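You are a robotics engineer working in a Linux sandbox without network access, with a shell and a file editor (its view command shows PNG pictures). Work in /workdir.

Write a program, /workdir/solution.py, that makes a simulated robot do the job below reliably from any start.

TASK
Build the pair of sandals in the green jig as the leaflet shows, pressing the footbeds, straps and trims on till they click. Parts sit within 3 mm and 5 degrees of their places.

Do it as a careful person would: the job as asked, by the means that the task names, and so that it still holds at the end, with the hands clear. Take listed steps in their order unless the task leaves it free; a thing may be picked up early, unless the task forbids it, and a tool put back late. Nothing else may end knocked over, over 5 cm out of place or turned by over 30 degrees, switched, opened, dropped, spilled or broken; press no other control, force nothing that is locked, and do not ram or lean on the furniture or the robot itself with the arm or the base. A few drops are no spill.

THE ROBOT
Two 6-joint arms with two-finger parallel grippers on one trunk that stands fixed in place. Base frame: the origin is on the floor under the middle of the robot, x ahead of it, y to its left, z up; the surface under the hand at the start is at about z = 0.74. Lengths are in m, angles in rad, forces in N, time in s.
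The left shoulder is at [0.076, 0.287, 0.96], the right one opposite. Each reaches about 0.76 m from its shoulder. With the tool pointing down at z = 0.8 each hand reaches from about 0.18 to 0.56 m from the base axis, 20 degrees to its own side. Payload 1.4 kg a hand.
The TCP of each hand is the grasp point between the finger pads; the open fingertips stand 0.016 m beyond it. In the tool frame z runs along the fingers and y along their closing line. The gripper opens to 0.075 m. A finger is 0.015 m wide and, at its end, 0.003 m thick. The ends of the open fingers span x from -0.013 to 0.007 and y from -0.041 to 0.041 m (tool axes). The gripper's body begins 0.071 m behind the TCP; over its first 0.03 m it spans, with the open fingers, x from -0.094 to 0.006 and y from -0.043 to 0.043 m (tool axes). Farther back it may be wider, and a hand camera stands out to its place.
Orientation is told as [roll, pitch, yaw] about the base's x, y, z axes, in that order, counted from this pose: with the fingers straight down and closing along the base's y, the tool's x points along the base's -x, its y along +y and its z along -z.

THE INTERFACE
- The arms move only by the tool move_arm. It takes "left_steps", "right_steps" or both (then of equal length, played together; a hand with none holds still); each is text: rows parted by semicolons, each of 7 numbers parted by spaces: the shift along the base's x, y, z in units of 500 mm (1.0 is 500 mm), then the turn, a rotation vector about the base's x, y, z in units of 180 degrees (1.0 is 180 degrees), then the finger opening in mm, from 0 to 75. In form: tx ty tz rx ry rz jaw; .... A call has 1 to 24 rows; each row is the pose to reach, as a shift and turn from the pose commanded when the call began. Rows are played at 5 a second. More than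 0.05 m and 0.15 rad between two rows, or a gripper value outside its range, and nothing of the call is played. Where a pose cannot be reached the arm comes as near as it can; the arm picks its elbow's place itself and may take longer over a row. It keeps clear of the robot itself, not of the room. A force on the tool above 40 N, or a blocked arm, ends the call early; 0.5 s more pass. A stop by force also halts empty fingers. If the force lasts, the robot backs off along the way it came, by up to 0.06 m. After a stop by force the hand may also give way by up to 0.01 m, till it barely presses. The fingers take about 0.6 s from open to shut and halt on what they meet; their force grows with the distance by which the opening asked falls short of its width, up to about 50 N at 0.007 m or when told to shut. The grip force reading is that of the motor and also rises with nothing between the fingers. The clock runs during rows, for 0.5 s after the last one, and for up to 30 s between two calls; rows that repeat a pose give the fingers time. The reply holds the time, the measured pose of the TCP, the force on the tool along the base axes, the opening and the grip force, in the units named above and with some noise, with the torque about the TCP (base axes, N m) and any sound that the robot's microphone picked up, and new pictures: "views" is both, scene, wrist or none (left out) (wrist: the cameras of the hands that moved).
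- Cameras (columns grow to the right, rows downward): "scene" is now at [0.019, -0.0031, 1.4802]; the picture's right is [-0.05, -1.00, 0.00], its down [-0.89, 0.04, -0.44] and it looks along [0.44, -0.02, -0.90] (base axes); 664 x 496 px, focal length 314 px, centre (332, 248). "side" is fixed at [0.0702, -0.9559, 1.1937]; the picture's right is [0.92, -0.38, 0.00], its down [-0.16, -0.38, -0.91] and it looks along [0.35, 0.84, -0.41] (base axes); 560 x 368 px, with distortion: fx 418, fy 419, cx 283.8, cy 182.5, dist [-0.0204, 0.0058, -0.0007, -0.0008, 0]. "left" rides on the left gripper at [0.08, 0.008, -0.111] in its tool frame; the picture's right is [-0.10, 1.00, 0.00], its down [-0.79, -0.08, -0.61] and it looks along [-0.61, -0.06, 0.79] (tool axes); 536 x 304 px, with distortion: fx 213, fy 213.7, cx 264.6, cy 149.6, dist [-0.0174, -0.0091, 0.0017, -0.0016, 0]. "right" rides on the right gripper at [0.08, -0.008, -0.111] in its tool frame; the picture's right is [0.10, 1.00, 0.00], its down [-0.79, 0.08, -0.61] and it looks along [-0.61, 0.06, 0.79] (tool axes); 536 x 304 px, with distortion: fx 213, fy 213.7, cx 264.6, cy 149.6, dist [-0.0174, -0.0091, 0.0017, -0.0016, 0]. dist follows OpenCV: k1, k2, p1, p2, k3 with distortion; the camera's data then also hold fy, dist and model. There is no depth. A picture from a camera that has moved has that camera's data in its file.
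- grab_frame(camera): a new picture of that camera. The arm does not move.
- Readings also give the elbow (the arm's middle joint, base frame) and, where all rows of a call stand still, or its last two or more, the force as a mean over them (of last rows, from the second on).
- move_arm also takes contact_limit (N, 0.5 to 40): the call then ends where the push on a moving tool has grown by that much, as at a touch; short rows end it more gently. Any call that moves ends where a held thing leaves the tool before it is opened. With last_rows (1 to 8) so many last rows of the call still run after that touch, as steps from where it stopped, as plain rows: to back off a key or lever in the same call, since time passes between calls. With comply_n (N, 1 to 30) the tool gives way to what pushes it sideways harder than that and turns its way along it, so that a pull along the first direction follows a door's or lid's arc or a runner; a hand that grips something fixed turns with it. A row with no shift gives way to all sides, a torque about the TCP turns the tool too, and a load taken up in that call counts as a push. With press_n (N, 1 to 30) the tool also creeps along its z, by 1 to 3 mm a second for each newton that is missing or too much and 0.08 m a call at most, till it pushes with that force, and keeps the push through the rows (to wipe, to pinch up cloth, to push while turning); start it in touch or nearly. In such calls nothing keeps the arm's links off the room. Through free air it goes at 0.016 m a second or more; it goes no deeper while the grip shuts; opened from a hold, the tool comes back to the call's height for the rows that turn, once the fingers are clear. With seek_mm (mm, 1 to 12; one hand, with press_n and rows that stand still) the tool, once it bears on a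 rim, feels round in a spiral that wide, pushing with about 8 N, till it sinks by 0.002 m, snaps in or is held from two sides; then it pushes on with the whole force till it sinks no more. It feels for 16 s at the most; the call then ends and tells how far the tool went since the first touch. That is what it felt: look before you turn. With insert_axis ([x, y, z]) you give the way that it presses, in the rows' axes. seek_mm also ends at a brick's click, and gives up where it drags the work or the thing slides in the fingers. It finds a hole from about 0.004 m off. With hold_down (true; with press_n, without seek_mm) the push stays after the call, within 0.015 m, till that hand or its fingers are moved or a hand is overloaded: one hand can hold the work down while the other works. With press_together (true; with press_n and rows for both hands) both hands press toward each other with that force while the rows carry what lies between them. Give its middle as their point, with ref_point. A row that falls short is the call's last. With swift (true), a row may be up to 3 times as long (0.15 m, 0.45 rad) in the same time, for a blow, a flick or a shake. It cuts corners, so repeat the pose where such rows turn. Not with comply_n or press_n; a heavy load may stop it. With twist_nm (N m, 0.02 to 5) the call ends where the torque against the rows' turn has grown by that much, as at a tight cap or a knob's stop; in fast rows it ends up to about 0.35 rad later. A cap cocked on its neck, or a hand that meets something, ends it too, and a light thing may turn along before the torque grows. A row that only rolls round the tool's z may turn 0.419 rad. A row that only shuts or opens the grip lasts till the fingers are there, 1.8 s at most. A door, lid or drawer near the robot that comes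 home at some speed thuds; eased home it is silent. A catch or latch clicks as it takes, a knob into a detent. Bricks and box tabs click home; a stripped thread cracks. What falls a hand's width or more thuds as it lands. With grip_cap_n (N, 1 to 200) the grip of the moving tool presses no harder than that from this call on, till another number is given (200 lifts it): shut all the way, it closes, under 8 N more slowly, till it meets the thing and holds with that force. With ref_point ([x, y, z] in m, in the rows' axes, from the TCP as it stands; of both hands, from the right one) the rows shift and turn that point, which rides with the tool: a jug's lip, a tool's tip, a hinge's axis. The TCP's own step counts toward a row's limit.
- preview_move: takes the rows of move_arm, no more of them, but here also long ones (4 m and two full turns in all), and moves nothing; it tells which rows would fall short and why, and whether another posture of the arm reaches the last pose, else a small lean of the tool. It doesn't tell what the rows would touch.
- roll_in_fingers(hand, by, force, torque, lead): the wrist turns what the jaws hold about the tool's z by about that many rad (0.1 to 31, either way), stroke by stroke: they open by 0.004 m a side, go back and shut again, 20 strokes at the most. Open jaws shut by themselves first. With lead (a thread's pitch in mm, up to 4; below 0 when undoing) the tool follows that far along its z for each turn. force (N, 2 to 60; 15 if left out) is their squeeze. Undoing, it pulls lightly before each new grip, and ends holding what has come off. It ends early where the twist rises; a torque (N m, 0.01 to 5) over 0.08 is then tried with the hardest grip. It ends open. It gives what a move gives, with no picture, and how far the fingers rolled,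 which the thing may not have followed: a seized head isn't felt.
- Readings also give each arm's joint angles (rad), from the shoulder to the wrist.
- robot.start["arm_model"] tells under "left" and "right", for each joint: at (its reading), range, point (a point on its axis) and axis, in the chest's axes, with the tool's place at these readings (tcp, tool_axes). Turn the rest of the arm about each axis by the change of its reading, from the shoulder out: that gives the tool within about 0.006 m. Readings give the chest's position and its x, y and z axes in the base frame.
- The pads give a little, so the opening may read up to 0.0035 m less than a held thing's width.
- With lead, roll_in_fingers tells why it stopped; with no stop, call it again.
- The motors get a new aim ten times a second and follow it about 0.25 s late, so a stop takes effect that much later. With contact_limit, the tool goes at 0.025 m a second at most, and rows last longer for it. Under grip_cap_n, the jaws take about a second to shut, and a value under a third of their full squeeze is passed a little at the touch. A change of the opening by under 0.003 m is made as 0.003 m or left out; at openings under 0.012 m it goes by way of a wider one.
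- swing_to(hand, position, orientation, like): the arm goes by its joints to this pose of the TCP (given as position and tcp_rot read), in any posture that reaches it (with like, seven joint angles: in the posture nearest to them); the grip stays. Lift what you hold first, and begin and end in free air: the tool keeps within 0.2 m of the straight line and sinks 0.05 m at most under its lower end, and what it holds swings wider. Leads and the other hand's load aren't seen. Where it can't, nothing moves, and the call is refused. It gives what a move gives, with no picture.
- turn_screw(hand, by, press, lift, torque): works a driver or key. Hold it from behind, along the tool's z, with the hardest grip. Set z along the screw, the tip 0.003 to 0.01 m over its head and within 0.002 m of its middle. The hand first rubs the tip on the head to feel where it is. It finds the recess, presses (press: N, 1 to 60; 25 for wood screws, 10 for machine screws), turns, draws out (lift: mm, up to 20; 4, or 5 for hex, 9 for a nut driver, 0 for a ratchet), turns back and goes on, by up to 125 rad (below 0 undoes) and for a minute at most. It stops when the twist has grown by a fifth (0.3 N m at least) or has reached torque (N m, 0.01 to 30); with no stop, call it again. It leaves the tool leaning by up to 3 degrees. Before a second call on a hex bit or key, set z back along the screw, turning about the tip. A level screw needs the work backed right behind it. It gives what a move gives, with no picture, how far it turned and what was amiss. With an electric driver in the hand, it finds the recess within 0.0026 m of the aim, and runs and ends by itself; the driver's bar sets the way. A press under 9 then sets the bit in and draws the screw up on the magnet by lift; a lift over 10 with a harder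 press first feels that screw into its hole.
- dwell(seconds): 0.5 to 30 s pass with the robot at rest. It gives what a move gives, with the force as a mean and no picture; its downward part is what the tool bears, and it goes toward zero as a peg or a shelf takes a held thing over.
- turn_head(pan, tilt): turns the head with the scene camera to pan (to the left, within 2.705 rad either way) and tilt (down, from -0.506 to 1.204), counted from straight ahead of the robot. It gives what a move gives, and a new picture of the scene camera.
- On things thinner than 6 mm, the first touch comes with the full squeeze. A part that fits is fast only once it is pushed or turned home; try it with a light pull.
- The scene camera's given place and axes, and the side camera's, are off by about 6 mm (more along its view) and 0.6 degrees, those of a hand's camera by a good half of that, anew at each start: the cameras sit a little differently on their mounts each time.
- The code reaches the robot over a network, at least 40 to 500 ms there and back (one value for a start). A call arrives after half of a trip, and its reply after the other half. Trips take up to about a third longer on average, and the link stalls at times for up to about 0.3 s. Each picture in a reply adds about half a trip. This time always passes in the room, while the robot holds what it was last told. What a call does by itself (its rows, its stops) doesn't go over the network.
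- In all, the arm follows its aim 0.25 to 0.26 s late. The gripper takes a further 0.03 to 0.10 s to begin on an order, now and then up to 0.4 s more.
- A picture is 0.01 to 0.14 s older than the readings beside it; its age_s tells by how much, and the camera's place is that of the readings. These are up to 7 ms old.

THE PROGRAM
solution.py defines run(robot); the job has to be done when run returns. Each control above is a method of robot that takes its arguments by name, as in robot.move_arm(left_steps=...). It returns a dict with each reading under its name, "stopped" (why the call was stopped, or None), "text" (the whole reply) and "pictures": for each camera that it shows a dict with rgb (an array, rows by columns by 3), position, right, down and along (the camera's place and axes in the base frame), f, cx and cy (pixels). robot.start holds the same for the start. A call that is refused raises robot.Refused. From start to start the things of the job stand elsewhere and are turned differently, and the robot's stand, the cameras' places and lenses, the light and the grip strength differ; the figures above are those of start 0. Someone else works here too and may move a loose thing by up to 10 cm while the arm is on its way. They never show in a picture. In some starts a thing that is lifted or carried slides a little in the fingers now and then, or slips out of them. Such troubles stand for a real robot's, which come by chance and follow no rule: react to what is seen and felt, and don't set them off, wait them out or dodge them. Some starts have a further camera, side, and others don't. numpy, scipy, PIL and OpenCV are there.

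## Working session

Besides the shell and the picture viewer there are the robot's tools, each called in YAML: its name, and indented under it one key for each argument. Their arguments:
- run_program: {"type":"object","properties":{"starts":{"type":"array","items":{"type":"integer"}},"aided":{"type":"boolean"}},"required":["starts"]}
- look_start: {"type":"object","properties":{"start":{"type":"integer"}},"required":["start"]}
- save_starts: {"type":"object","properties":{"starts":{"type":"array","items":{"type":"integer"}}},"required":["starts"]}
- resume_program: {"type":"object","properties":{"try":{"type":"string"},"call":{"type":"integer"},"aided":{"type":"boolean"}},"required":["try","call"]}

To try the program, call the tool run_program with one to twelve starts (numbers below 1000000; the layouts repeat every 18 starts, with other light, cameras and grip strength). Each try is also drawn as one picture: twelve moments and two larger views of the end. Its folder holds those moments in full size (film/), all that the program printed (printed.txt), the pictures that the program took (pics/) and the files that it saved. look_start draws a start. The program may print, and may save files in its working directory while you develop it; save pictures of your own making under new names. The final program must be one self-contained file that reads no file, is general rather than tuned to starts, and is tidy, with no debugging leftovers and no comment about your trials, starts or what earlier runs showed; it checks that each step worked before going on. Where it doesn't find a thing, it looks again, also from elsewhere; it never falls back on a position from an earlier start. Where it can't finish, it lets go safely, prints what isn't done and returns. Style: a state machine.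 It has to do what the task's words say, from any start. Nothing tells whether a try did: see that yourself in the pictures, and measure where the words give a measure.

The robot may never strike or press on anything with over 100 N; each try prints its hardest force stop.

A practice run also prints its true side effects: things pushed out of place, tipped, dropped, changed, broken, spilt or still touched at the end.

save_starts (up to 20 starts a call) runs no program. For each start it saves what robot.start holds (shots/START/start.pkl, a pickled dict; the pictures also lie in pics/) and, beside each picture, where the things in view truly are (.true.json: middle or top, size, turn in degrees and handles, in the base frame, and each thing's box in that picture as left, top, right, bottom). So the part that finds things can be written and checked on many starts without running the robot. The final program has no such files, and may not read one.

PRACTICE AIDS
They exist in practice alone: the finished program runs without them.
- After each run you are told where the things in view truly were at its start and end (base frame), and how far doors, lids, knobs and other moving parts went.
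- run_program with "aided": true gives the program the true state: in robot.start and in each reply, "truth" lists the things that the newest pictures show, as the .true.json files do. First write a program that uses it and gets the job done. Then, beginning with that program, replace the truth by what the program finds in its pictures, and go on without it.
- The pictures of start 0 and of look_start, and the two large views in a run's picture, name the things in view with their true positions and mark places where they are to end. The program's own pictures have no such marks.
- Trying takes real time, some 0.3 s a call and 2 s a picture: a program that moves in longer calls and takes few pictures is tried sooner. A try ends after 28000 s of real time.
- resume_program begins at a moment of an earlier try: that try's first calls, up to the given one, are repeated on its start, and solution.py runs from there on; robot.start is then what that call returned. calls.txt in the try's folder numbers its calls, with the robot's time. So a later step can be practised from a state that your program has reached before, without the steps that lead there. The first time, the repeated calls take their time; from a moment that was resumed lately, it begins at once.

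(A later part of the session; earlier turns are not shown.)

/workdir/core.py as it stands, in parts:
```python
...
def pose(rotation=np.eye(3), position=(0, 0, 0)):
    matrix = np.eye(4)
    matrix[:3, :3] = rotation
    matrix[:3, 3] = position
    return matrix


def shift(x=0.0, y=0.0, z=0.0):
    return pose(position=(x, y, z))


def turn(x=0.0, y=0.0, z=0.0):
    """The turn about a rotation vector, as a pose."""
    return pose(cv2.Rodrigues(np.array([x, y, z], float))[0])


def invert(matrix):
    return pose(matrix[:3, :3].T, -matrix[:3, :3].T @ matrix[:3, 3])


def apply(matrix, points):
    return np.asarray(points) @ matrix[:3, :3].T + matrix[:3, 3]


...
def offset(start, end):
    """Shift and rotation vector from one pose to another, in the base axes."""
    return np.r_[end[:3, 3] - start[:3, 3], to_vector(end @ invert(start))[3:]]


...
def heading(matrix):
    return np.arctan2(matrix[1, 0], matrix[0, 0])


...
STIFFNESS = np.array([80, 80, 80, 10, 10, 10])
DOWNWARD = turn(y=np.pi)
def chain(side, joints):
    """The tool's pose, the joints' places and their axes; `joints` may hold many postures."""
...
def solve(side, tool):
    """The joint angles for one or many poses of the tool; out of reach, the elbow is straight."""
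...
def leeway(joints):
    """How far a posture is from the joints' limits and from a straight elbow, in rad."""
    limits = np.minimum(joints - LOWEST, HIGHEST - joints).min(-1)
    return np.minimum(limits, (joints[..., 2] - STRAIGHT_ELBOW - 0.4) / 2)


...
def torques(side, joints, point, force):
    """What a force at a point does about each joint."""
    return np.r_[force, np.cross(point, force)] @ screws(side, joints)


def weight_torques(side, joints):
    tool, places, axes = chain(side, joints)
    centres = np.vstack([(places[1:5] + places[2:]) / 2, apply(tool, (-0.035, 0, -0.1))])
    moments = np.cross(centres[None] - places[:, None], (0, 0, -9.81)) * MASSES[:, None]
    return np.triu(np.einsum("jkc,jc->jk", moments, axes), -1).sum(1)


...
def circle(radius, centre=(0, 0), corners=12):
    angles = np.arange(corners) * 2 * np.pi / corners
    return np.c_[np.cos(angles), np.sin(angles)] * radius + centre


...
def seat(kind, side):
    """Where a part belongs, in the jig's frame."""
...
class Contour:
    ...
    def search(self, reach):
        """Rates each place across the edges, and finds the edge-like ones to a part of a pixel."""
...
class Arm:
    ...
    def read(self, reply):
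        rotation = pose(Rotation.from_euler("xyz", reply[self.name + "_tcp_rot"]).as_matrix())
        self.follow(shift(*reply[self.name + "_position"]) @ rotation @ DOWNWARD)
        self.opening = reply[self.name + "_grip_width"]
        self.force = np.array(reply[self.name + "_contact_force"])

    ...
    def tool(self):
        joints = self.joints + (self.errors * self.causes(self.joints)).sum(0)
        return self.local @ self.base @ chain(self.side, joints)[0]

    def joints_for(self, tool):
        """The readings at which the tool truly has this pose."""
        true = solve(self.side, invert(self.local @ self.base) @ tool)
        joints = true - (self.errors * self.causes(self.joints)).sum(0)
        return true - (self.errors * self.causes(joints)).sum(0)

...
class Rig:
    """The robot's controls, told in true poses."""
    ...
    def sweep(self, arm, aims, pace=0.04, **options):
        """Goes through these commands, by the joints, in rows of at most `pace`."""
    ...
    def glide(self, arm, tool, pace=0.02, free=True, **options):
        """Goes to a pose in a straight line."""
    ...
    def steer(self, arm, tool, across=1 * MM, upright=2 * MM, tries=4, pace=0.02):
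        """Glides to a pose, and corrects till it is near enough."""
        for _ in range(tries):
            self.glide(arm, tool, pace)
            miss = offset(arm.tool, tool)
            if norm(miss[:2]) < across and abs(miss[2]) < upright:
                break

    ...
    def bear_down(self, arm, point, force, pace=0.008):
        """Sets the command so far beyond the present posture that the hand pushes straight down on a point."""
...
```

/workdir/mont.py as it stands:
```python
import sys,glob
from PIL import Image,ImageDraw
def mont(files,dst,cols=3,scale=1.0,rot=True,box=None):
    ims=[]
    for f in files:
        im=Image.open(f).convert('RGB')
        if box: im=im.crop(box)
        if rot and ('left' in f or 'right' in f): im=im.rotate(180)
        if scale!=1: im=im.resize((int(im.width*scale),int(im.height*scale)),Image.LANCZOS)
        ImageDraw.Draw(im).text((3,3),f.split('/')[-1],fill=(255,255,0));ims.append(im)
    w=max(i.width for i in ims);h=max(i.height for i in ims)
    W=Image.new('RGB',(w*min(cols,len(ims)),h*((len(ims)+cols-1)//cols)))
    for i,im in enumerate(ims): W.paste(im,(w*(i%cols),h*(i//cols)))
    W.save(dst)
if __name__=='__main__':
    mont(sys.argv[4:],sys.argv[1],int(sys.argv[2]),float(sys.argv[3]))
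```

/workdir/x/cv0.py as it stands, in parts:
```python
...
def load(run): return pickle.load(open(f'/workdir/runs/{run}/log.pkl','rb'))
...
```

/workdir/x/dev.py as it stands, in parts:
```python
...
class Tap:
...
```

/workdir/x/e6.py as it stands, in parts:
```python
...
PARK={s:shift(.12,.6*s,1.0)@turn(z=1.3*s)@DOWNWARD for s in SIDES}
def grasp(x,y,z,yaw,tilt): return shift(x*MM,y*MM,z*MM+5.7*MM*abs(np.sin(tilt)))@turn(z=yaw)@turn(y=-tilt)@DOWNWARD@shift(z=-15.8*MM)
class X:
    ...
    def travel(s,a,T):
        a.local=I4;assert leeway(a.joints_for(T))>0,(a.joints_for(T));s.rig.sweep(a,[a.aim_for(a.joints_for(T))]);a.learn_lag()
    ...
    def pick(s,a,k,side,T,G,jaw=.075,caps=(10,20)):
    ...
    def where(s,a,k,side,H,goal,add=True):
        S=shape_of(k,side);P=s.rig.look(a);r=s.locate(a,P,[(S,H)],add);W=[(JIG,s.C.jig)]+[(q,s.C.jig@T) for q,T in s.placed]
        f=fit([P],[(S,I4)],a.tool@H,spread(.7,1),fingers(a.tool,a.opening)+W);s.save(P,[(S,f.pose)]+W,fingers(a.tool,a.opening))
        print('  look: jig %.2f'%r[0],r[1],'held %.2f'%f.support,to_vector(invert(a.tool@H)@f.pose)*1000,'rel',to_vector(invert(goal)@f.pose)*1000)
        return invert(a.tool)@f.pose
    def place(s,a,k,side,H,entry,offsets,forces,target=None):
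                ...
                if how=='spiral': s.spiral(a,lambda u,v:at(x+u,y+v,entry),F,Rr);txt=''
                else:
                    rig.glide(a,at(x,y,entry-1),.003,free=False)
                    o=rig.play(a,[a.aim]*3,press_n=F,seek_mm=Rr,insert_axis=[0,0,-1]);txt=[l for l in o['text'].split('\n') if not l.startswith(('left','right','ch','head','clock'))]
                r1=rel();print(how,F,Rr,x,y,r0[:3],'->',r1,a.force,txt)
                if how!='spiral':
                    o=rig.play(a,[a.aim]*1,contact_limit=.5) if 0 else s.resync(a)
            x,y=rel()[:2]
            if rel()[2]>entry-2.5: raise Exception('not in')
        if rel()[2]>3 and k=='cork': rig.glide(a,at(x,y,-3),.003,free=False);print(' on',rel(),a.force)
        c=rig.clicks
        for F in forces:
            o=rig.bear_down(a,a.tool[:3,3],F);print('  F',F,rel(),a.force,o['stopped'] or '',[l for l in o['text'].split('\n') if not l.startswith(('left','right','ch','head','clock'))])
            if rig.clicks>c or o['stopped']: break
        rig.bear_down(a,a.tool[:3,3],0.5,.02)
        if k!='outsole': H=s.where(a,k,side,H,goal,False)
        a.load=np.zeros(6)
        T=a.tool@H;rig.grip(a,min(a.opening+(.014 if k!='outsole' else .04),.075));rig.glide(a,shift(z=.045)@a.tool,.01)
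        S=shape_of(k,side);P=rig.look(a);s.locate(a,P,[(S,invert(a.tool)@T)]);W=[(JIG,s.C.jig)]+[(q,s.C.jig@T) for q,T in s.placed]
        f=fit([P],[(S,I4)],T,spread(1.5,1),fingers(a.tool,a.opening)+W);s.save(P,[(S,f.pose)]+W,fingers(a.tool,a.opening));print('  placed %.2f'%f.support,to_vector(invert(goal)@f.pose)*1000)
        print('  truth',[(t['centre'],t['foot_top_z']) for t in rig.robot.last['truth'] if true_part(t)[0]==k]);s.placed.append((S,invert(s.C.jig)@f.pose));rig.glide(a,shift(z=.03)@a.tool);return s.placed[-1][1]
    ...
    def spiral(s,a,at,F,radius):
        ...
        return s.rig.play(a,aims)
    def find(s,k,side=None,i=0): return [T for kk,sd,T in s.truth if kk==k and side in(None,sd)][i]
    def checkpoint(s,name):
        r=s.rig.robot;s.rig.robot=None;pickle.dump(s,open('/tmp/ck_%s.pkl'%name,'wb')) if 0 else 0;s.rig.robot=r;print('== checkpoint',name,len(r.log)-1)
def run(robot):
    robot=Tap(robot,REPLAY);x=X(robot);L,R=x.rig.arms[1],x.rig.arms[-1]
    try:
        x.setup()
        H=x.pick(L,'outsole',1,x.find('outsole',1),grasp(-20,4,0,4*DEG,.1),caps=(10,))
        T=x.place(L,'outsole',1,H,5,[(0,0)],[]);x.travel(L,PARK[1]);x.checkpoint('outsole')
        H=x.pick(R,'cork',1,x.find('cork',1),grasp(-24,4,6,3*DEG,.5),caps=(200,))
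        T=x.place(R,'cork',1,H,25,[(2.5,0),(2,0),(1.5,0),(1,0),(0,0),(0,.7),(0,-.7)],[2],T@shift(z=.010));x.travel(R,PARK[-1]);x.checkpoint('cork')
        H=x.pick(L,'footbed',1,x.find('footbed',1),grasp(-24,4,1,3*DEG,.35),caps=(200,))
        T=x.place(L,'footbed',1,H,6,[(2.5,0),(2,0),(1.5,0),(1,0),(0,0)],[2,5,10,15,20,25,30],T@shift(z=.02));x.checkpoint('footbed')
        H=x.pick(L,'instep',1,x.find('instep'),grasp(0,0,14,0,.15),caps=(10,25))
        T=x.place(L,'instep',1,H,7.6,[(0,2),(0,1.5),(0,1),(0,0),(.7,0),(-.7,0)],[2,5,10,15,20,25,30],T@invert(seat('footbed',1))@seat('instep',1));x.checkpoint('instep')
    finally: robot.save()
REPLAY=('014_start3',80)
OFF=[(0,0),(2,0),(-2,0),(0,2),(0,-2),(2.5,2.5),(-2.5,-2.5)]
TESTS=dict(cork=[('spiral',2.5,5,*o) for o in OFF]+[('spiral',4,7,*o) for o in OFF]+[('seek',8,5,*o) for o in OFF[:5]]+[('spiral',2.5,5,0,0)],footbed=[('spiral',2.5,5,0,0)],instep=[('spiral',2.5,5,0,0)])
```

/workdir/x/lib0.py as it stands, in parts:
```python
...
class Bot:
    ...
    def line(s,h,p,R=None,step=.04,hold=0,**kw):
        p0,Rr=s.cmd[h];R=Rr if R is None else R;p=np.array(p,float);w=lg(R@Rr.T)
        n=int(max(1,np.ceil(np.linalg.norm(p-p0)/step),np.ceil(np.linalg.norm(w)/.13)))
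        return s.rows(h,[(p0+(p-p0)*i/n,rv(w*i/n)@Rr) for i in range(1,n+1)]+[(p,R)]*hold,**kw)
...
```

```bash
cd /workdir
python3 - <<'E'
import pickle
L=pickle.load(open('runs/015_start3/log.pkl','rb'))
for i in range(78,112):
    l=L[i];n=len(l['a'].get('right_steps','').split(';'))
    if n>20 or i<85: print(i,n,l['o'].get('right_position'),l['o'].get('right_tcp_rot'),[(t['name'][5:9],t['centre'],t['yaw'],t['tilt']) for t in l['o']['truth'] if t['name'][:8] in('left out','left cor')])
E
python3 mont.py v/a.png 2 1 runs/014_start3/o003.png runs/014_start3/o007.png
```

```text
78 1 [0.424, 0.0763, 0.8101] [0.004, -0.473, 0.023] [('outs', [0.449, 0.078, 0.765], -89.0, 0), ('cork', [0.453, 0.08, 0.799], -89.0, 0)]
79 1 [0.4235, 0.0765, 0.8091] [0.012, -0.471, 0.023] [('outs', [0.449, 0.078, 0.765], -89.0, 0), ('cork', [0.454, 0.08, 0.797], -89.0, 0)]
80 1 None None [('outs', [0.449, 0.078, 0.765], -89.0, 0), ('cork', [0.454, 0.079, 0.796], -89.0, 0)]
81 1 [0.4197, 0.0745, 0.807] [0.0, -0.471, 0.021] [('outs', [0.449, 0.078, 0.765], -89.0, 0), ('cork', [0.451, 0.076, 0.795], -89.0, 0)]
82 1 [0.4197, 0.0745, 0.8067] [0.0, -0.471, 0.021] [('outs', [0.449, 0.078, 0.765], -89.0, 0), ('cork', [0.451, 0.076, 0.795], -89.0, 0)]
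83 24 [0.4168, 0.0751, 0.7953] [-0.003, -0.473, 0.028] [('outs', [0.449, 0.078, 0.766], -89.0, 0), ('cork', [0.448, 0.078, 0.784], -89.0, 0)]
84 6 [0.4156, 0.0745, 0.8089] [-0.002, -0.473, 0.024] [('outs', [0.449, 0.079, 0.765], -89.0, 0), ('cork', [0.447, 0.077, 0.797], -89.0, 0)]
87 24 [0.4183, 0.0744, 0.793] [-0.002, -0.45, 0.03] [('outs', [0.449, 0.079, 0.766], -89.0, 0), ('cork', [0.448, 0.078, 0.781], -89.0, 1)]
91 24 [0.4165, 0.075, 0.7938] [0.0, -0.473, 0.026] [('outs', [0.449, 0.078, 0.766], -89.0, 0), ('cork', [0.448, 0.078, 0.783], -89.0, 0)]
95 24 [0.4175, 0.0745, 0.7933] [-0.002, -0.464, 0.028] [('outs', [0.449, 0.078, 0.766], -89.0, 0), ('cork', [0.448, 0.078, 0.782], -89.0, 1)]
99 24 [0.4178, 0.0742, 0.796] [0.014, -0.466, 0.019] [('outs', [0.449, 0.078, 0.765], -89.0, 0), ('cork', [0.448, 0.078, 0.784], -89.0, 1)]
103 24 [0.4171, 0.0758, 0.7942] [-0.009, -0.452, 0.033] [('outs', [0.449, 0.078, 0.765], -89.0, 0), ('cork', [0.448, 0.078, 0.782], -89.0, 1)]
106 24 [0.417, 0.0742, 0.7961] [0.01, -0.471, 0.024] [('outs', [0.449, 0.078, 0.766], -89.0, 0), ('cork', [0.448, 0.077, 0.785], -89.0, 0)]
110 24 [0.4171, 0.0744, 0.7899] [0.0, -0.456, 0.031] [('outs', [0.449, 0.078, 0.765], -89.0, 0), ('cork', [0.448, 0.078, 0.778], -89.0, 1)]
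```

View /workdir/v/a.png

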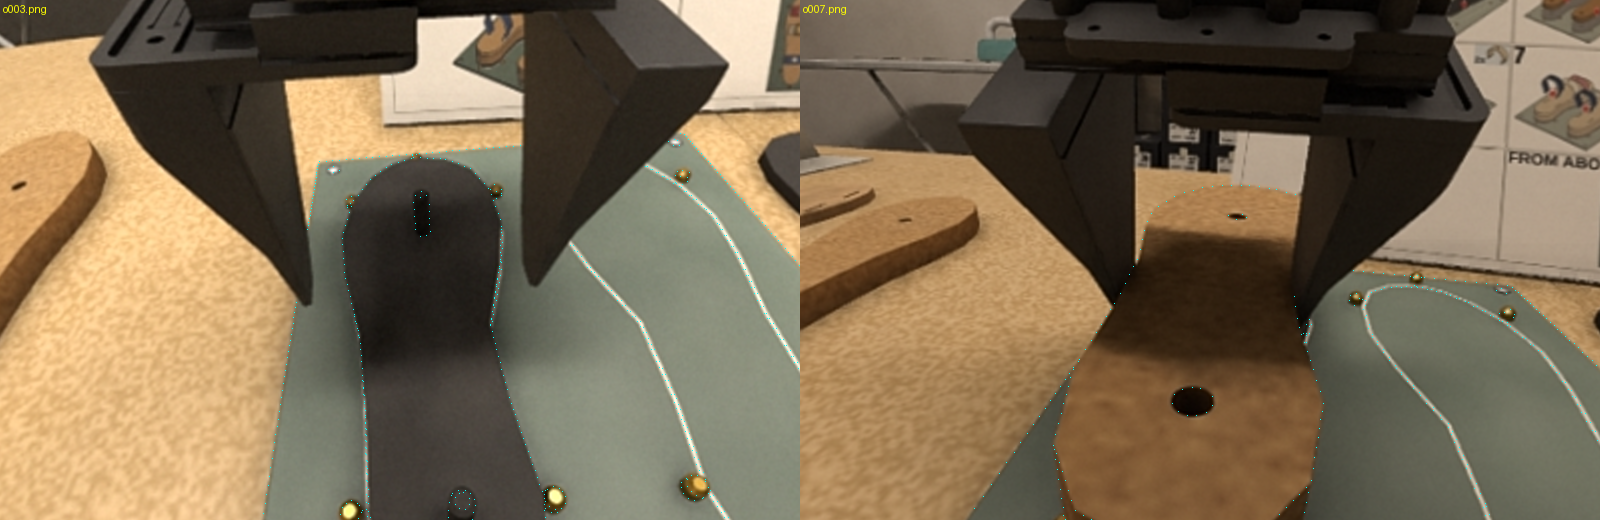

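```bash
cd /workdir; python3 - <<'E'
s=open('x/e6.py').read()
s=s.replace("cork=[('spiral',2.5,5,*o) for o in OFF]+[('spiral',4,7,*o) for o in OFF]+[('seek',8,5,*o) for o in OFF[:5]]+[('spiral',2.5,5,0,0)]","cork=[('spiral',2.5,5,0,0)],buckle=[('spiral',2.5,4,0,0)]")
s=s.replace("            if rel()[2]>entry-2.5: raise Exception('not in')","            if rel()[2]>entry-1.5: print('again');rig.glide(a,at(x,y,entry+5),.005,free=False);H=s.where(a,k,side,H,goal);rig.steer(a,at(0,0,entry+3));s.spiral(a,lambda u,v:at(u,v,entry),3,4);print(rel());x,y=rel()[:2]\n            s.where(a,k,side,H,goal,False)")
s=s.replace("o=rig.bear_down(a,a.tool[:3,3],F);print(","o=s.press(a,anchor,F);print(").replace("        c=rig.clicks\n","        c=rig.clicks;anchor=a.tool\n")
s=s.replace("rig.bear_down(a,a.tool[:3,3],0.5,.02)","s.press(a,anchor,0.5,.02)")
s=s.replace("    def find(",'''    def press(s,a,T,F,pace=.008):
        T=shift(z=a.tool[2,3]-T[2,3])@T
        a.load=torques(a.side,a.joints,apply(invert(a.base),T[:3,3]),(0,0,F));q=a.joints_for(T);load=a.load;a.load=np.zeros(6)
        aim=q+(a.lags*np.array([np.ones(6),weight_torques(a.side,q),np.zeros(6)])).sum(0)-load/STIFFNESS
        o=s.rig.sweep(a,[aim],pace);a.load=load;return o
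    def find(''')
s=s.replace("x.checkpoint('instep')\n","""x.checkpoint('instep')
        B=x.find('buckle');B=B@turn(z=np.pi) if abs(heading(B))>np.pi/2 else B
        H=x.pick(L,'buckle',1,B,grasp(0,0,1.5,0,.15),.05,caps=(25,))
        T=x.place(L,'buckle',1,H,4.8,[(0,0)],[2,5,10,15,20,25,30],T@invert(seat('instep',1))@seat('buckle',1))
        x.travel(L,PARK[1])
""").replace("T=x.place(L,'footbed',1,H,6,","T=x.place(L,'footbed',1,H,5,").replace("[(2.5,0),(2,0),(1.5,0),(1,0),(0,0)],[2,5,10","[(0,0)],[2,5,10").replace("[(0,2),(0,1.5),(0,1),(0,0),(.7,0),(-.7,0)]","[(0,0)]")
open('x/e6.py','w').write(s)
E
cat core.py x/dev.py x/e6.py > solution.py
```

```text
(no output)
```

resume_program:
  try: "014_start3"
  call: 80
  aided: true

```text
start 3: the program crashed; ended at 274 s after 97 calls; force stops 0; side effects: none; picture: runs/016_start3/film.png
truly, at the start (base frame, m): left outsole middle [0.447, 0.193, 0.757], turned -79.0 degrees; left cork platform middle [0.468, -0.3, 0.75], turned -90.0 degrees; right outsole middle [0.457, -0.181, 0.757], turned -88.0 degrees; right cork platform middle [0.52, 0.337, 0.75], turned -86.0 degrees; left footbed middle [0.567, 0.485, 0.745], turned -76.0 degrees; toe strap middle [0.269, 0.359, 0.752], turned -57.0 degrees; leather flower middle [0.353, 0.355, 0.745], turned 125.0 degrees; instep strap middle [0.295, 0.244, 0.769], turned -90.0 degrees; dress buckle middle [0.251, 0.257, 0.744], turned 88.0 degrees; ankle strap middle [0.262, 0.515, 0.751], turned -52.0 degrees; dome stud middle [0.278, 0.043, 0.746], turned -61.0 degrees; right footbed middle [0.567, -0.418, 0.745], turned -97.0 degrees; toe strap middle [0.269, -0.173, 0.752], turned -64.0 degrees; leather flower middle [0.313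, -0.363, 0.745], turned 131.0 degrees; instep strap middle [0.375, -0.522, 0.753], turned 178.0 degrees; dress buckle middle [0.267, 0.148, 0.744], turned -23.0 degrees
truly, at the end (base frame, m): left outsole middle [0.449, 0.079, 0.765], turned -89.0 degrees; left cork platform middle [0.448, 0.078, 0.767], turned -89.0 degrees; right outsole middle [0.457, -0.181, 0.757], turned -88.0 degrees; right cork platform middle [0.52, 0.337, 0.75], turned -86.0 degrees; left footbed middle [0.449, 0.079, 0.783], turned -89.0 degrees; toe strap middle [0.269, 0.359, 0.752], turned -57.0 degrees; leather flower middle [0.353, 0.355, 0.745], turned 125.0 degrees; instep strap middle [0.475, 0.078, 0.809], turned -89.0 degrees; dress buckle middle [0.251, 0.257, 0.744], turned 88.0 degrees; ankle strap middle [0.262, 0.515, 0.751], turned -52.0 degrees; dome stud middle [0.278, 0.043, 0.746], turned -61.0 degrees; right footbed middle [0.567, -0.418, 0.745], turned -97.0 degrees; toe strap middle [0.269, -0.173, 0.752], turned -64.0 degrees; leather flower middle [0.313, -0.363, 0.745], turned 131.0 degrees; instep strap middle [0.375, -0.522, 0.753], turned 178.0 degrees; dress buckle middle [0.267, 0.148, 0.744], turned -23.0 degrees
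  9.6]
  placed 0.95 [ 1.   0.5  0.6 -3.3  4.   7.3]
  truth [([0.449, 0.079, 0.783], [0.777, 0.788]), ([0.567, -0.418, 0.745], [0.74, 0.751])]
== checkpoint footbed 129
pick instep 0.54 miss [ 0.6  0.6  0.1  0.1 -2.5 -3. ] z 740.9859822720516
  cap 10 62.4 11.9 [-0.1  0.7 -0.9]
  cap 25 62.0 21.8 [-1.   0.4 -0.2]
  held w=62.0 sup 0.54 [ 0.7  1.1  0.1 -3.3 -7.7 -7.5]
  look: jig 0.92 [-0.8 -1.3  0.1  0.2 -0.  -2. ] held 0.47 [-0.   0.1 -0.   3.8 -1.   3.1] rel [-1.6 -1.4 20.5  4.9  0.5  1.2]
  look: jig 0.90 [-0.3 -0.5  0.1  0.7 -1.3  0. ] held 0.37 [-0.1 -0.   0.  -2.3  0.2  1.6] rel [ 0.6  0.4 11.7 -1.7  0.4  4.9]
spiral 2.5 5 0 0 [ 0.3  0.6 10.7] -> [-1.   0.9  1.5  8.   0.6 -1.2] [-3.4  2.   1.7] 
  look: jig 0.88 [-0.5 -0.7  0.4  1.8 -2.7 -0.3] held 0.35 [-0.1 -0.1  0.  -0.9 -4.2 -3.5] rel [-1.2  0.6  1.9  7.8 -4.7 -2.9]
  F 2 [-0.7  0.6  1.7 10.9 -2.3 -1.4] [-0.4  0.   4. ]  []
  F 5 [-0.8  0.6  1.7  9.7 -0.5 -0.4] [-5.1  2.4  4.2]  []
  F 10 [-0.3  0.7  2.   7.  -4.7 -0.1] [ 1.2 -0.3 11.3]  []
  F 15 [-0.9  1.   0.9  8.9 -0.9  0.4] [-2.2  2.2 12.6]  ['heard: snap']
  F 20 [-1.1  0.7  0.9  9.7  2.  -0.9] [ 0.5 -0.5 20.8]  []
  F 25 [-2.1  1.5 -1.2 11.4  3.7 -0.8] [ 0.7 -0.2 23.1]  []
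  F 30 [-3.1  1.6 -6.8 13.8 13.8  1.2] [ 0.3 -0.1 27.2]  []
  look: jig 0.84 [-0.3  0.4 -0.2 -0.1  1.   2.5] held 0.25 [ 0.6 -0.2  1.1  0.3 29.9 -0.4] rel [-0.2  0.7 -4.9  2.6 32.3  2.3]
  placed 0.60 [ 0.2 -0.1 -3.  -2.7 29.9  5.6]
  truth [([0.475, 0.078, 0.809], [0.78, 0.838]), ([0.375, -0.522, 0.753], [0.74, 0.766])]
== checkpoint instep 164
pick buckle 0.40 miss [-0.1  0.9 11.4  0.2  5.   1.9] z 737.653737404039
  cap 25 0.0 39.8 [ 0.7  0.4 -0.1]
  held w=0.0 sup 0.00 [-0. -0. -0.  0. -0. -0.]
Traceback (most recent call last):
  File "solution.py", line 1040, in run
    T=x.place(L,'buckle',1,H,4.8,[(0,0)],[2,5,10,15,20,25,30],T@invert(seat('instep',1))@seat('buckle',1))
  File "solution.py", line 975, in place
    s.travel(a,at(0,0,55));rig.steer(a,at(0,0,entry+12))
    ~~~~~~~~^^^^^^^^^^^^^^
  File "solution.py", line 922, in travel
    a.local=I4;assert leeway(a.joints_for(T))>0,(a.joints_for(T));s.rig.sweep(a,[a.aim_for(a.joints_for(T))]);a.learn_lag()
                      ^^^^^^^^^^^^^^^^^^^^^^^^^
AssertionError: [-0.5  1.  -1.   1.5  0.1 -0.5]
```

```bash
cd /workdir; sed -n 15,42p runs/016_start3/printed.txt | cut -c1-250
```

```text
  look: jig 0.89 [-1.3  0.3 -0.6 -2.7  0.1 -1.2] held 0.86 [-0.1  0.   0.1  2.4  0.1 -0.3] rel [-2.6 -1.1 34.2 -1.8  4.3 -2.5]
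  look: jig 0.88 [-0.7  0.5 -0.6 -1.4  2.2  0.3] held 0.88 [-0.1 -0.   0.1  2.8  0.5 -0.6] rel [ 3.9  1.1 29.   9.7 -0.1  1.9]
spiral 2.5 5 0 0 [ 1.  -0.3 28.4] -> [-2.  -0.  17.2  2.2 -0.1  1.8] [-0.1 -0.9 -0.8] 
  look: jig 0.88 [-0.1  0.5  0.1  0.3 -0.6 -1.7] held 0.85 [-0.1 -0.  -0.1 -2.8  2.9  0.2] rel [-2.1  0.1 17.1  1.3  0.1  1.2]
 on [-1.5  1.4  0.5  6.2 -6.3  2.9] [-3.5 -3.7  0.5]
  F 2 [ -1.1   0.7   0.8   9.5 -10.3   0.8] [-2.9 -3.  -0.1]  []
  look: jig 0.81 [ 0.5  0.1 -0.2  1.5 -0.4 -0.6] held 0.89 [-0.1 -0.1 -0.2  0.8  6.6 -1.3] rel [-1.   0.6  0.5 13.1 -4.   1.3]
  placed 0.90 [-2.4  0.8  0.2  7.3 -0.7  1.1]
  truth [([0.448, 0.078, 0.767], [0.757, 0.777]), ([0.52, 0.337, 0.75], [0.74, 0.76])]
== checkpoint cork 94
pick footbed 0.89 miss [ 0.5  0.8  0.7 -0.7 -1.6  0.4] z 741.2914636363417
  cap 200 55.800000000000004 56.6 [-1.3  0.3 -0.1]
  held w=55.8 sup 0.85 [ 1.3  0.7  0.6  2.7 -4.9 -4.1]
  look: jig 0.89 [-0.4  0.5  0.  -0.   0.   1.6] held 0.87 [-0.3  0.   0.2 -2.7  4.3  0.5] rel [-1.1  0.9 16.9 -1.   5.3  1.5]
  look: jig 0.89 [-0.   0.2  0.2 -1.5 -1.2  0.5] held 0.85 [-0.   0.   0.   1.3  0.3 -0.1] rel [ 0.2 -0.2 11.6  1.3  0.3  0.7]
spiral 2.5 5 0 0 [ 0.1 -0.4  8. ] -> [ 1.6  1.2  2.  10.7 -4.3  5.2] [ 1.4 -0.8 -1.2] 
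  look: jig 0.87 [-0.4 -0.1  0.1  0.5 -1.1  0. ] held 0.85 [-0.  -0.  -0.1 -0.6  2.8  0.1] rel [ 1.3  0.8  1.8 11.4 -2.   3.8]
  F 2 [ 1.9  0.7  1.7 12.1 -7.9  5. ] [-0.5  1.5  1.4]  []
  F 5 [ 1.7  0.2  1.8  9.4 -8.8  5.3] [1.1 0.  3.3]  []
  F 10 [ 1.5 -0.   1.5  8.3 -7.3  4.9] [-0.8  1.5  8.4]  []
  F 15 [ 1.7 -0.2  1.1  6.4 -7.3  5.6] [-0.1  1.  13.9]  []
  F 20 [ 1.2 -0.4  0.3  2.5 -6.2  6. ] [-0.1  1.9 18.2]  ['heard: snap']
  F 25 [ 0.2 -0.  -0.8  3.9 -1.2  2.5] [-1.9  2.9 24.8]  []
  F 30 [-2.8  1.5 -6.1 10.7 14.2  2.4] [-1.6  2.4 28.5]  []
  look: jig 0.84 [ 0.4  1.3  0.2 -1.8 -0.5  4.7] held 0.84 [-0.  -0.  -0.  -0.9  4.  -0. ] rel [ 1.5  0.8  0.2 -2.7  2.1  9.6]
  placed 0.95 [ 1.   0.5  0.6 -3.3  4.   7.3]
  truth [([0.449, 0.079, 0.783], [0.777, 0.788]), ([0.567, -0.418, 0.745], [0.74, 0.751])]
== checkpoint footbed 129
```

```bash
cd /workdir
python3 - <<'E'
import pickle
L=pickle.load(open('runs/016_start3/log.pkl','rb'))
for i in range(116,126):
    o=L[i]['o'];print(i,o.get('left_position'),o.get('left_joint angles'),o.get('chest position'),o.get('left_grip_width'))
for i in range(164,len(L)):
    o=L[i]['o'];print(i,L[i]['n'],o.get('left_position'),o.get('left_tcp_rot'),o.get('left_joint angles'),o.get('left_contact_force'),[l for l in o['text'].split('\n') if not l.startswith(('left','right','ch','head','clock'))] if L[i]['n']!='grab_frame' else '')
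E
python3 x/j1.py 016_start3 1 164 180; ls runs/016_start3/o*.png | tail -3; python3 mont.py v/a.png 2 1 runs/016_start3/o01[5-9].png runs/016_start3/o02[0-3].png
```

```text
116 None None None None
117 [0.4194, 0.0798, 0.7962] [0.585, 0.639, 0.0, 1.73, 0.501, 1.806, 0.602] [-0.0001, -0.0, 0.9601] 0.0558
118 [0.4186, 0.0792, 0.7959] [0.585, 0.639, 0.0, 1.731, 0.501, 1.803, 0.606] [-0.0001, -0.0, 0.9601] 0.0558
119 [0.4178, 0.0793, 0.795] [0.585, 0.641, 0.0, 1.731, 0.503, 1.799, 0.606] [-0.0002, -0.0, 0.9601] 0.0558
120 [0.4176, 0.0798, 0.7941] [0.583, 0.642, 0.0, 1.731, 0.503, 1.798, 0.606] [-0.0003, -0.0, 0.9601] 0.0558
121 [0.4166, 0.0801, 0.7927] [0.581, 0.642, 0.0, 1.737, 0.497, 1.792, 0.606] [-0.0004, -0.0, 0.9601] 0.0558
122 [0.4152, 0.0812, 0.7913] [0.581, 0.646, 0.0, 1.738, 0.503, 1.789, 0.602] [-0.0004, -0.0, 0.9601] 0.0558
123 [0.4117, 0.0829, 0.7861] [0.579, 0.658, 0.0, 1.738, 0.508, 1.787, 0.602] [-0.0005, -0.0, 0.9601] 0.0558
124 [0.4195, 0.0797, 0.7947] [0.579, 0.641, 0.0, 1.733, 0.494, 1.796, 0.604] [-0.0001, -0.0, 0.9601] 0.0558
125 None None None None
164 move_arm [0.4727, 0.0782, 0.8798] [0.021, -0.136, -0.003] [0.478, 0.909, 0.0, 0.894, 1.227, 1.651, 0.471] [-3.9, 3.4, -0.4] []
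165 move_arm [0.2492, 0.2566, 0.8898] [0.021, -0.142, -0.066] [0.225, -0.204, 0.0, 2.356, 0.852, 1.613, 0.157] [3.4, -0.2, 0.0] []
166 move_arm [0.2439, 0.2599, 0.8073] [0.025, -0.131, -0.066] [0.218, -0.009, 0.0, 2.574, 0.452, 1.614, 0.152] [-0.8, 0.3, 1.8] []
167 grab_frame None None None None 
168 move_arm [0.2479, 0.2589, 0.7742] [0.025, -0.129, -0.066] [0.22, 0.14, 0.0, 2.609, 0.269, 1.614, 0.152] [-1.4, -0.1, 1.9] []
169 move_arm [0.2494, 0.2585, 0.7731] [0.021, -0.127, -0.064] [0.216, 0.15, 0.0, 2.604, 0.265, 1.611, 0.152] [-1.3, 0.6, -1.0] []
170 grab_frame None None None None 
171 move_arm [0.2509, 0.2574, 0.767] [0.023, -0.129, -0.066] [0.222, 0.18, 0.0, 2.606, 0.232, 1.613, 0.154] [-1.6, 1.0, 0.9] []
172 move_arm [0.2491, 0.2585, 0.7662] [0.021, -0.124, -0.065] [0.216, 0.182, 0.0, 2.609, 0.232, 1.611, 0.152] [-2.0, 0.0, 0.5] []
173 move_arm [0.249, 0.2584, 0.7662] [0.023, -0.124, -0.065] [0.218, 0.182, 0.0, 2.609, 0.232, 1.613, 0.152] [0.2, 0.6, 0.8] []
174 move_arm [0.249, 0.2584, 0.7662] [0.023, -0.124, -0.065] [0.218, 0.182, 0.0, 2.609, 0.232, 1.613, 0.152] [-0.7, 0.0, -0.2] []
175 move_arm [0.2489, 0.2581, 0.7658] [0.023, -0.124, -0.07] [0.222, 0.183, 0.0, 2.611, 0.229, 1.613, 0.15] [0.7, 0.4, -0.1] []
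176 move_arm [0.2564, 0.2569, 0.8465] [0.02, -0.127, -0.071] [0.216, -0.075, 0.0, 2.44, 0.653, 1.607, 0.143] [0.6, 0.6, -0.2] []
177 grab_frame None None None None 
164  2 dcmd    1.5   -7.6  -99.0   99.0   -1.2 | dq    2.2   -8.1  -99.0   99.0    0.9 | lag    0.5    2.5  -19.7   12.8   -0.7
165  9 dcmd   99.0  -99.0   99.0  -99.0  -39.7 | dq   99.0  -99.0   99.0  -99.0  -37.5 | lag    8.0  -12.1    7.9    3.9   -3.0
166  5 dcmd    0.1   99.0   99.0  -99.0   -0.3 | dq    7.9   99.0   99.0  -99.0    1.2 | lag    0.2    5.6   -0.5    1.9   -4.4
168  2 dcmd   -1.2   99.0   29.4  -99.0   -1.6 | dq   -0.3   99.0   34.5  -99.0   -0.3 | lag   -0.8   13.4   -5.6    1.1   -5.8
169  1 dcmd   -0.6    2.8   -8.8   -0.8   -1.0 | dq    3.2   10.9   -6.2   -3.4   -4.4 | lag   -4.5    5.3   -8.2    3.7   -2.4
171  4 dcmd   -6.6   83.3   29.4  -99.0    4.2 | dq   -5.4   30.9    1.8  -34.2    2.7 | lag   -5.8   57.7   19.4  -67.1   -0.9
172  1 dcmd   -1.2    5.4    5.7   -5.2    0.5 | dq    5.4    1.2    4.5   -1.3   -3.3 | lag  -12.3   61.8   20.6  -71.1    2.9
173  1 dcmd   -2.6    5.3    4.6   -5.2    1.5 | dq   -2.1    0.0   -0.0    0.4    2.2 | lag  -12.8   67.1   25.2  -76.6    2.2
174  1 dcmd   -2.3    5.2    4.4   -5.2    1.3 | dq    0.0    0.0    0.0    0.0    0.0 | lag  -15.1   72.4   29.7  -81.8    3.5
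175  3 dcmd    0.0    0.0    0.0    0.0    0.0 | dq   -2.0    1.7    0.6   -2.4   -0.4 | lag  -13.1   70.7   29.1  -79.4    3.9
176  9 dcmd    6.5  -99.0  -99.0   99.0   -3.2 | dq    3.8  -99.0  -99.0   99.0   -3.1 | lag  -10.5   18.3   52.3  -60.2    3.7
runs/016_start3/o024.png
runs/016_start3/o025.png
runs/016_start3/o026.png
```

```bash
cd /workdir; python3 - <<'E'
import pickle
from core import *
np.set_printoptions(precision=3,suppress=True,linewidth=200)
L=pickle.load(open('runs/016_start3/log.pkl','rb'))
m=L[0]['o']['arm_model']['left']
for k,v in m.items(): print(k,str(v)[:900])
o=L[173]['o'];T=shift(*o['left_position'])@pose(Rotation.from_euler("xyz",o["left_tcp_rot"]).as_matrix())@DOWNWARD
print(solve(1,T));print(o['text'])
E
grep -n "preview" x/*.py k*.py | head
```

```text
at [0.26669, 0.21607, 0.0, 1.52018, 1.40831, 1.56504, 0.26634]
range [[-2.58309, 3.01942], [-1.53589, 2.05949], [0.0, 0.0], [0.03491, 3.05433], [-1.53589, 1.53589], [0.03491, 3.10669], [-2.05949, 2.05949]]
point [[0.06, 0.3, -0.0409], [0.0793, 0.2947, 0.0], [0.0793, 0.2947, 0.0], [0.1339, 0.2798, 0.2579], [0.3766, 0.2135, 0.2767], [0.4144, 0.2032, 0.2025], [0.3762, 0.2134, 0.1674]]
axis [[0.0, 0.0, -1.0], [0.2635, 0.9647, 0.0], [0.0, 0.0, 0.0], [0.2635, 0.9647, 0.0], [0.2635, 0.9647, 0.0], [0.9647, -0.2635, -0.0032], [0.0046, 0.0047, 1.0]]
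slides [False, False, False, False, False, False, False]
tcp [0.3316, 0.2128, 0.0366]
tool_axes [[-1.0, 0.0003, 0.0046], [0.0002, 1.0, -0.0047], [-0.0046, -0.0047, -1.0]]
[-0.218  0.182  1.039  0.231  0.042 -0.152]
clock: 266.4
left_position: [0.249, 0.2584, 0.7662]
left_tcp_rot: [0.023, -0.124, -0.065]
left_contact_force: [0.2, 0.6, 0.8]
left_moment: [-0.01, -0.01, -0.02]
left_grip_width: 0.0499
left_finger_force: 0.1
left_joint angles: [0.218, 0.182, 0.0, 2.609, 0.232, 1.613, 0.152]
left_elbow: [0.1261, 0.285, 1.2201]
right_position: [0.1198, -0.5894, 1.0025]
right_tcp_rot: [-0.018, 0.031, -1.356]
right_contact_force: [0.0, -0.3, 0.2]
right_moment: [-0.04, 0.0, -0.03]
right_grip_width: 0.0694
right_finger_force: 0.0
right_joint angles: [-1.356, 0.295, 0.0, 1.401, 1.477, 1.588, 0.0]
right_elbow: [0.0811, -0.394, 1.2131]
left joints allow a turn about the tool's z of: [1.745, 0.0]
chest position: [-0.0001, -0.0, 0.9601]
chest axes: [[1.0, 0.0, 0.0], [0.0, 1.0, 0.0], [0.0, 0.0, 1.0]]
head pan, tilt: [-0.002, 1.002]
```

```bash
cd /workdir; cat > x/e7.py <<'E'
def run(robot):
    rig=Rig(robot);a=rig.arms[1];out=[]
    start=chain(1,a.aim)[0]
    def prev(Ts):
        rows=[[*offset(start,T)/np.repeat((.5,np.pi),3),50] for T in Ts]
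        o=robot.preview_move(left_steps='; '.join(' '.join('%.5f'%v for v in r) for r in rows));return o['text']
    for x,y,yaw,t in [(.25,.258,-.06,.12),(.25,.258,-.06,0),(.25,.258,.8,0),(.2,.1,0,0),(.2,0,0,0),(.2,0,-1.5,0),(.18,.3,1.2,-.2)]:
        Ts=[shift(x,y,z)@turn(z=yaw)@turn(y=-t)@DOWNWARD for z in (.95,.9,.85,.8,.78,.77,.76,.75)]
        print((x,y,yaw,t),prev(Ts)[:900])
E
cat core.py x/dev.py x/e7.py > solution.py
```

```text
(no output)
```

run_program:
  starts: [3]
  aided: true

```text
start 3: the program ran to its end; ended at 2 s after 7 calls; force stops 0; side effects: none; picture: runs/017_start3/film.png
truly, at the start (base frame, m): left outsole middle [0.447, 0.193, 0.757], turned -79.0 degrees; left cork platform middle [0.468, -0.3, 0.75], turned -90.0 degrees; right outsole middle [0.457, -0.181, 0.757], turned -88.0 degrees; right cork platform middle [0.52, 0.337, 0.75], turned -86.0 degrees; left footbed middle [0.567, 0.485, 0.745], turned -76.0 degrees; toe strap middle [0.269, 0.359, 0.752], turned -57.0 degrees; leather flower middle [0.353, 0.355, 0.745], turned 125.0 degrees; instep strap middle [0.295, 0.244, 0.769], turned -90.0 degrees; dress buckle middle [0.251, 0.257, 0.744], turned 88.0 degrees; ankle strap middle [0.262, 0.515, 0.751], turned -52.0 degrees; dome stud middle [0.278, 0.043, 0.746], turned -61.0 degrees; right footbed middle [0.567, -0.418, 0.745], turned -97.0 degrees; toe strap middle [0.269, -0.173, 0.752], turned -64.0 degrees; leather flower middle [0.313, -0.363, 0.745], turned 131.0 degrees; instep strap middle [0.375, -0.522, 0.753], turned 178.0 degrees; dress buckle middle [0.267, 0.148, 0.744], turned -23.0 degrees
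truly, at the end (base frame, m): left outsole middle [0.447, 0.193, 0.757], turned -79.0 degrees; left cork platform middle [0.468, -0.3, 0.75], turned -90.0 degrees; right outsole middle [0.457, -0.181, 0.757], turned -88.0 degrees; right cork platform middle [0.52, 0.337, 0.75], turned -86.0 degrees; left footbed middle [0.567, 0.485, 0.745], turned -76.0 degrees; toe strap middle [0.269, 0.359, 0.752], turned -57.0 degrees; leather flower middle [0.353, 0.355, 0.745], turned 125.0 degrees; instep strap middle [0.295, 0.244, 0.769], turned -90.0 degrees; dress buckle middle [0.251, 0.257, 0.744], turned 88.0 degrees; ankle strap middle [0.262, 0.515, 0.751], turned -52.0 degrees; dome stud middle [0.278, 0.043, 0.746], turned -61.0 degrees; right footbed middle [0.567, -0.418, 0.745], turned -97.0 degrees; toe strap middle [0.269, -0.173, 0.752], turned -64.0 degrees; leather flower middle [0.313, -0.363, 0.745], turned 131.0 degrees; instep strap middle [0.375, -0.522, 0.753], turned 178.0 degrees; dress buckle middle [0.267, 0.148, 0.744], turned -23.0 degrees
(0.25, 0.258, -0.06, 0.12) left hand would fall short: row 7, 8 (row 7: the arm would meet the robot's body; short by 0.006 m and 0.0 rad; no clear posture reaches the last pose from here; it does with the tool turned by [-0.175, 0.192, -0.017] rad about the base axes)
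(0.25, 0.258, -0.06, 0) left hand would fall short: row 8 (row 8: the arm would meet the robot's body; short by 0.005 m and 0.0 rad; no clear posture reaches the last pose from here; it does with the tool turned by [-0.175, 0.192, 0.0] rad about the base axes)
(0.25, 0.258, 0.8, 0) every row is in reach
(0.2, 0.1, 0, 0) left hand would fall short: row 8 (row 8: the arm would meet the robot's body; short by 0.005 m and 0.0 rad; no clear posture reaches the last pose from here; it does with the tool turned by [-0.192, 0.192, 0.0] rad about the base axes)
(0.2, 0, 0, 0) left hand would fall short: row 3, 4, 5, 6, 7, 8 (row 3: the arm would meet the other arm; short by 0.031 m and 0.0 rad; no clear posture reaches the last pose from here; it does with the tool turned by [-0.192, 0.192, 0.0] rad about the base axes)
(0.2, 0, -1.5, 0) left hand would fall short: row 1, 2, 3, 4, 5, 6, 7, 8 (row 1: the arm would meet the other arm; short by 0.012 m and 0.07 rad; no clear posture reaches the last pose from here)
(0.18, 0.3, 1.2, -0.2) left hand would fall short: row 3, 4, 5, 6, 7, 8 (row 3: the arm would meet the robot's body; short by 0.028 m and 0.0 rad; no clear posture reaches the last pose from here)
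```

```bash
cd /workdir; cat > x/e7.py <<'E'
def run(robot):
    rig=Rig(robot);a=rig.arms[1];out=[];b=rig.arms[-1]
    rig.sweep(b,[solve(-1,PARK[-1])])
    start=chain(1,a.aim)[0];rng=np.random.default_rng(0)
    def prev(Ts):
        rows=[[*offset(start,T)/np.repeat((.5,np.pi),3),50] for T in Ts]
        o=robot.preview_move(left_steps='; '.join(' '.join('%.5f'%v for v in r) for r in rows));return o['text']
    while len(out)<450:
        x,y=rng.uniform(.14,.3),rng.uniform(-.15,.6);az=np.arctan2(y-.3,x-.06);yaw=az+rng.uniform(-2,2);t=rng.uniform(-.5,.6)
        G=turn(z=yaw)@turn(y=-t)@DOWNWARD
        Ts=[shift(x+.12,y,.95)@G]+[shift(x+d,y,.756)@G for d in np.linspace(.12,0,13)]
        if leeway(solve(1,np.array(Ts))).min()<.02: continue
        out.append((Ts,prev(Ts)))
    pickle.dump(out,open('prev.pkl','wb'))
E
cat core.py x/dev.py x/e7.py > solution.py
```

```text
(no output)
```

run_program:
  starts: [3]

```text
start 3: the program crashed; ended at 0 s after 0 calls; force stops 0; side effects: none; picture: runs/018_start3/film.png
truly, at the start (base frame, m): left outsole middle [0.447, 0.193, 0.757], turned -79.0 degrees; left cork platform middle [0.468, -0.3, 0.75], turned -90.0 degrees; right outsole middle [0.457, -0.181, 0.757], turned -88.0 degrees; right cork platform middle [0.52, 0.337, 0.75], turned -86.0 degrees; left footbed middle [0.567, 0.485, 0.745], turned -76.0 degrees; toe strap middle [0.269, 0.359, 0.752], turned -57.0 degrees; leather flower middle [0.353, 0.355, 0.745], turned 125.0 degrees; instep strap middle [0.295, 0.244, 0.769], turned -90.0 degrees; dress buckle middle [0.251, 0.257, 0.744], turned 88.0 degrees; ankle strap middle [0.262, 0.515, 0.751], turned -52.0 degrees; dome stud middle [0.278, 0.043, 0.746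], turned -61.0 degrees; right footbed middle [0.567, -0.418, 0.745], turned -97.0 degrees; toe strap middle [0.269, -0.173, 0.752], turned -64.0 degrees; leather flower middle [0.313, -0.363, 0.745], turned 131.0 degrees; instep strap middle [0.375, -0.522, 0.753], turned 178.0 degrees; dress buckle middle [0.267, 0.148, 0.744], turned -23.0 degrees
truly, at the end (base frame, m): left outsole middle [0.447, 0.193, 0.757], turned -79.0 degrees; left cork platform middle [0.468, -0.3, 0.75], turned -90.0 degrees; right outsole middle [0.457, -0.181, 0.757], turned -88.0 degrees; right cork platform middle [0.52, 0.337, 0.75], turned -86.0 degrees; left footbed middle [0.567, 0.485, 0.745], turned -76.0 degrees; toe strap middle [0.269, 0.359, 0.752], turned -57.0 degrees; leather flower middle [0.353, 0.355, 0.745], turned 125.0 degrees; instep strap middle [0.295, 0.244, 0.769], turned -90.0 degrees; dress buckle middle [0.251, 0.257, 0.744], turned 88.0 degrees; ankle strap middle [0.262, 0.515, 0.751], turned -52.0 degrees; dome stud middle [0.278, 0.043, 0.746], turned -61.0 degrees; right footbed middle [0.567, -0.418, 0.745], turned -97.0 degrees; toe strap middle [0.269, -0.173, 0.752], turned -64.0 degrees; leather flower middle [0.313, -0.363, 0.745], turned 131.0 degrees; instep strap middle [0.375, -0.522, 0.753], turned 178.0 degrees; dress buckle middle [0.267, 0.148, 0.744], turned -23.0 degrees
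Traceback (most recent call last):
  File "solution.py", line 916, in run
    rig.sweep(b,[solve(-1,PARK[-1])])
                          ^^^^
NameError: name 'PARK' is not defined
```

```bash
cd /workdir; cat > x/p1.py <<'E'
import sys;sys.path.insert(0,'/workdir')
from core import *
import pickle,re,collections
D=pickle.load(open('runs/018_start3/prev.pkl','rb'))
print(collections.Counter(re.sub(r'[-\d.]+','',t.split('(')[1].split(';')[0]) if '(' in t else t for _,t in D))
X=[];Y=[]
for Ts,t in D:
    m=re.search(r'\(row (\d+): the arm would meet the robot',t)
    if 'every row' in t: X+=[Ts[-1],Ts[-4]];Y+=[0,0]
    elif m and int(m[1])>2: k=int(m[1])-1;X+=[Ts[k],Ts[k-1]];Y+=[1,0]
X=np.array(X);Y=np.array(Y);print(len(Y),Y.sum())
pickle.dump((X,Y),open('v/self.pkl','wb'))
q=solve(1,X);tool,pl,ax=chain(1,q)
im=np.full((800,1500,3),255,np.uint8)
cam=X@np.array([.08,.008,-.111,1]);
for k,P in enumerate([X[:,:3,3],cam,pl[:,3],pl[:,4],X@np.array([-.094,0,-.085,1])]):
    cv2.line(im,(k*300+100,0),(k*300+100,800),(200,200,200));cv2.circle(im,(k*300+60,300),4,(0,0,0))
    for p,y in zip(P,Y): cv2.circle(im,(int(k*300+p[0]*1000*.8+12),int(600-p[1]*1000)),2,(0,0,255) if y else (0,160,0),-1)
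cv2.imwrite('v/a.png',im)
E
python3 x/p1.py
```

```text
Traceback (most recent call last):
  File "/workdir/x/p1.py", line 4, in <module>
    D=pickle.load(open('runs/018_start3/prev.pkl','rb'))
                  ~~~~^^^^^^^^^^^^^^^^^^^^^^^^^^^^^^^^^
FileNotFoundError: [Errno 2] No such file or directory: 'runs/018_start3/prev.pkl'
```

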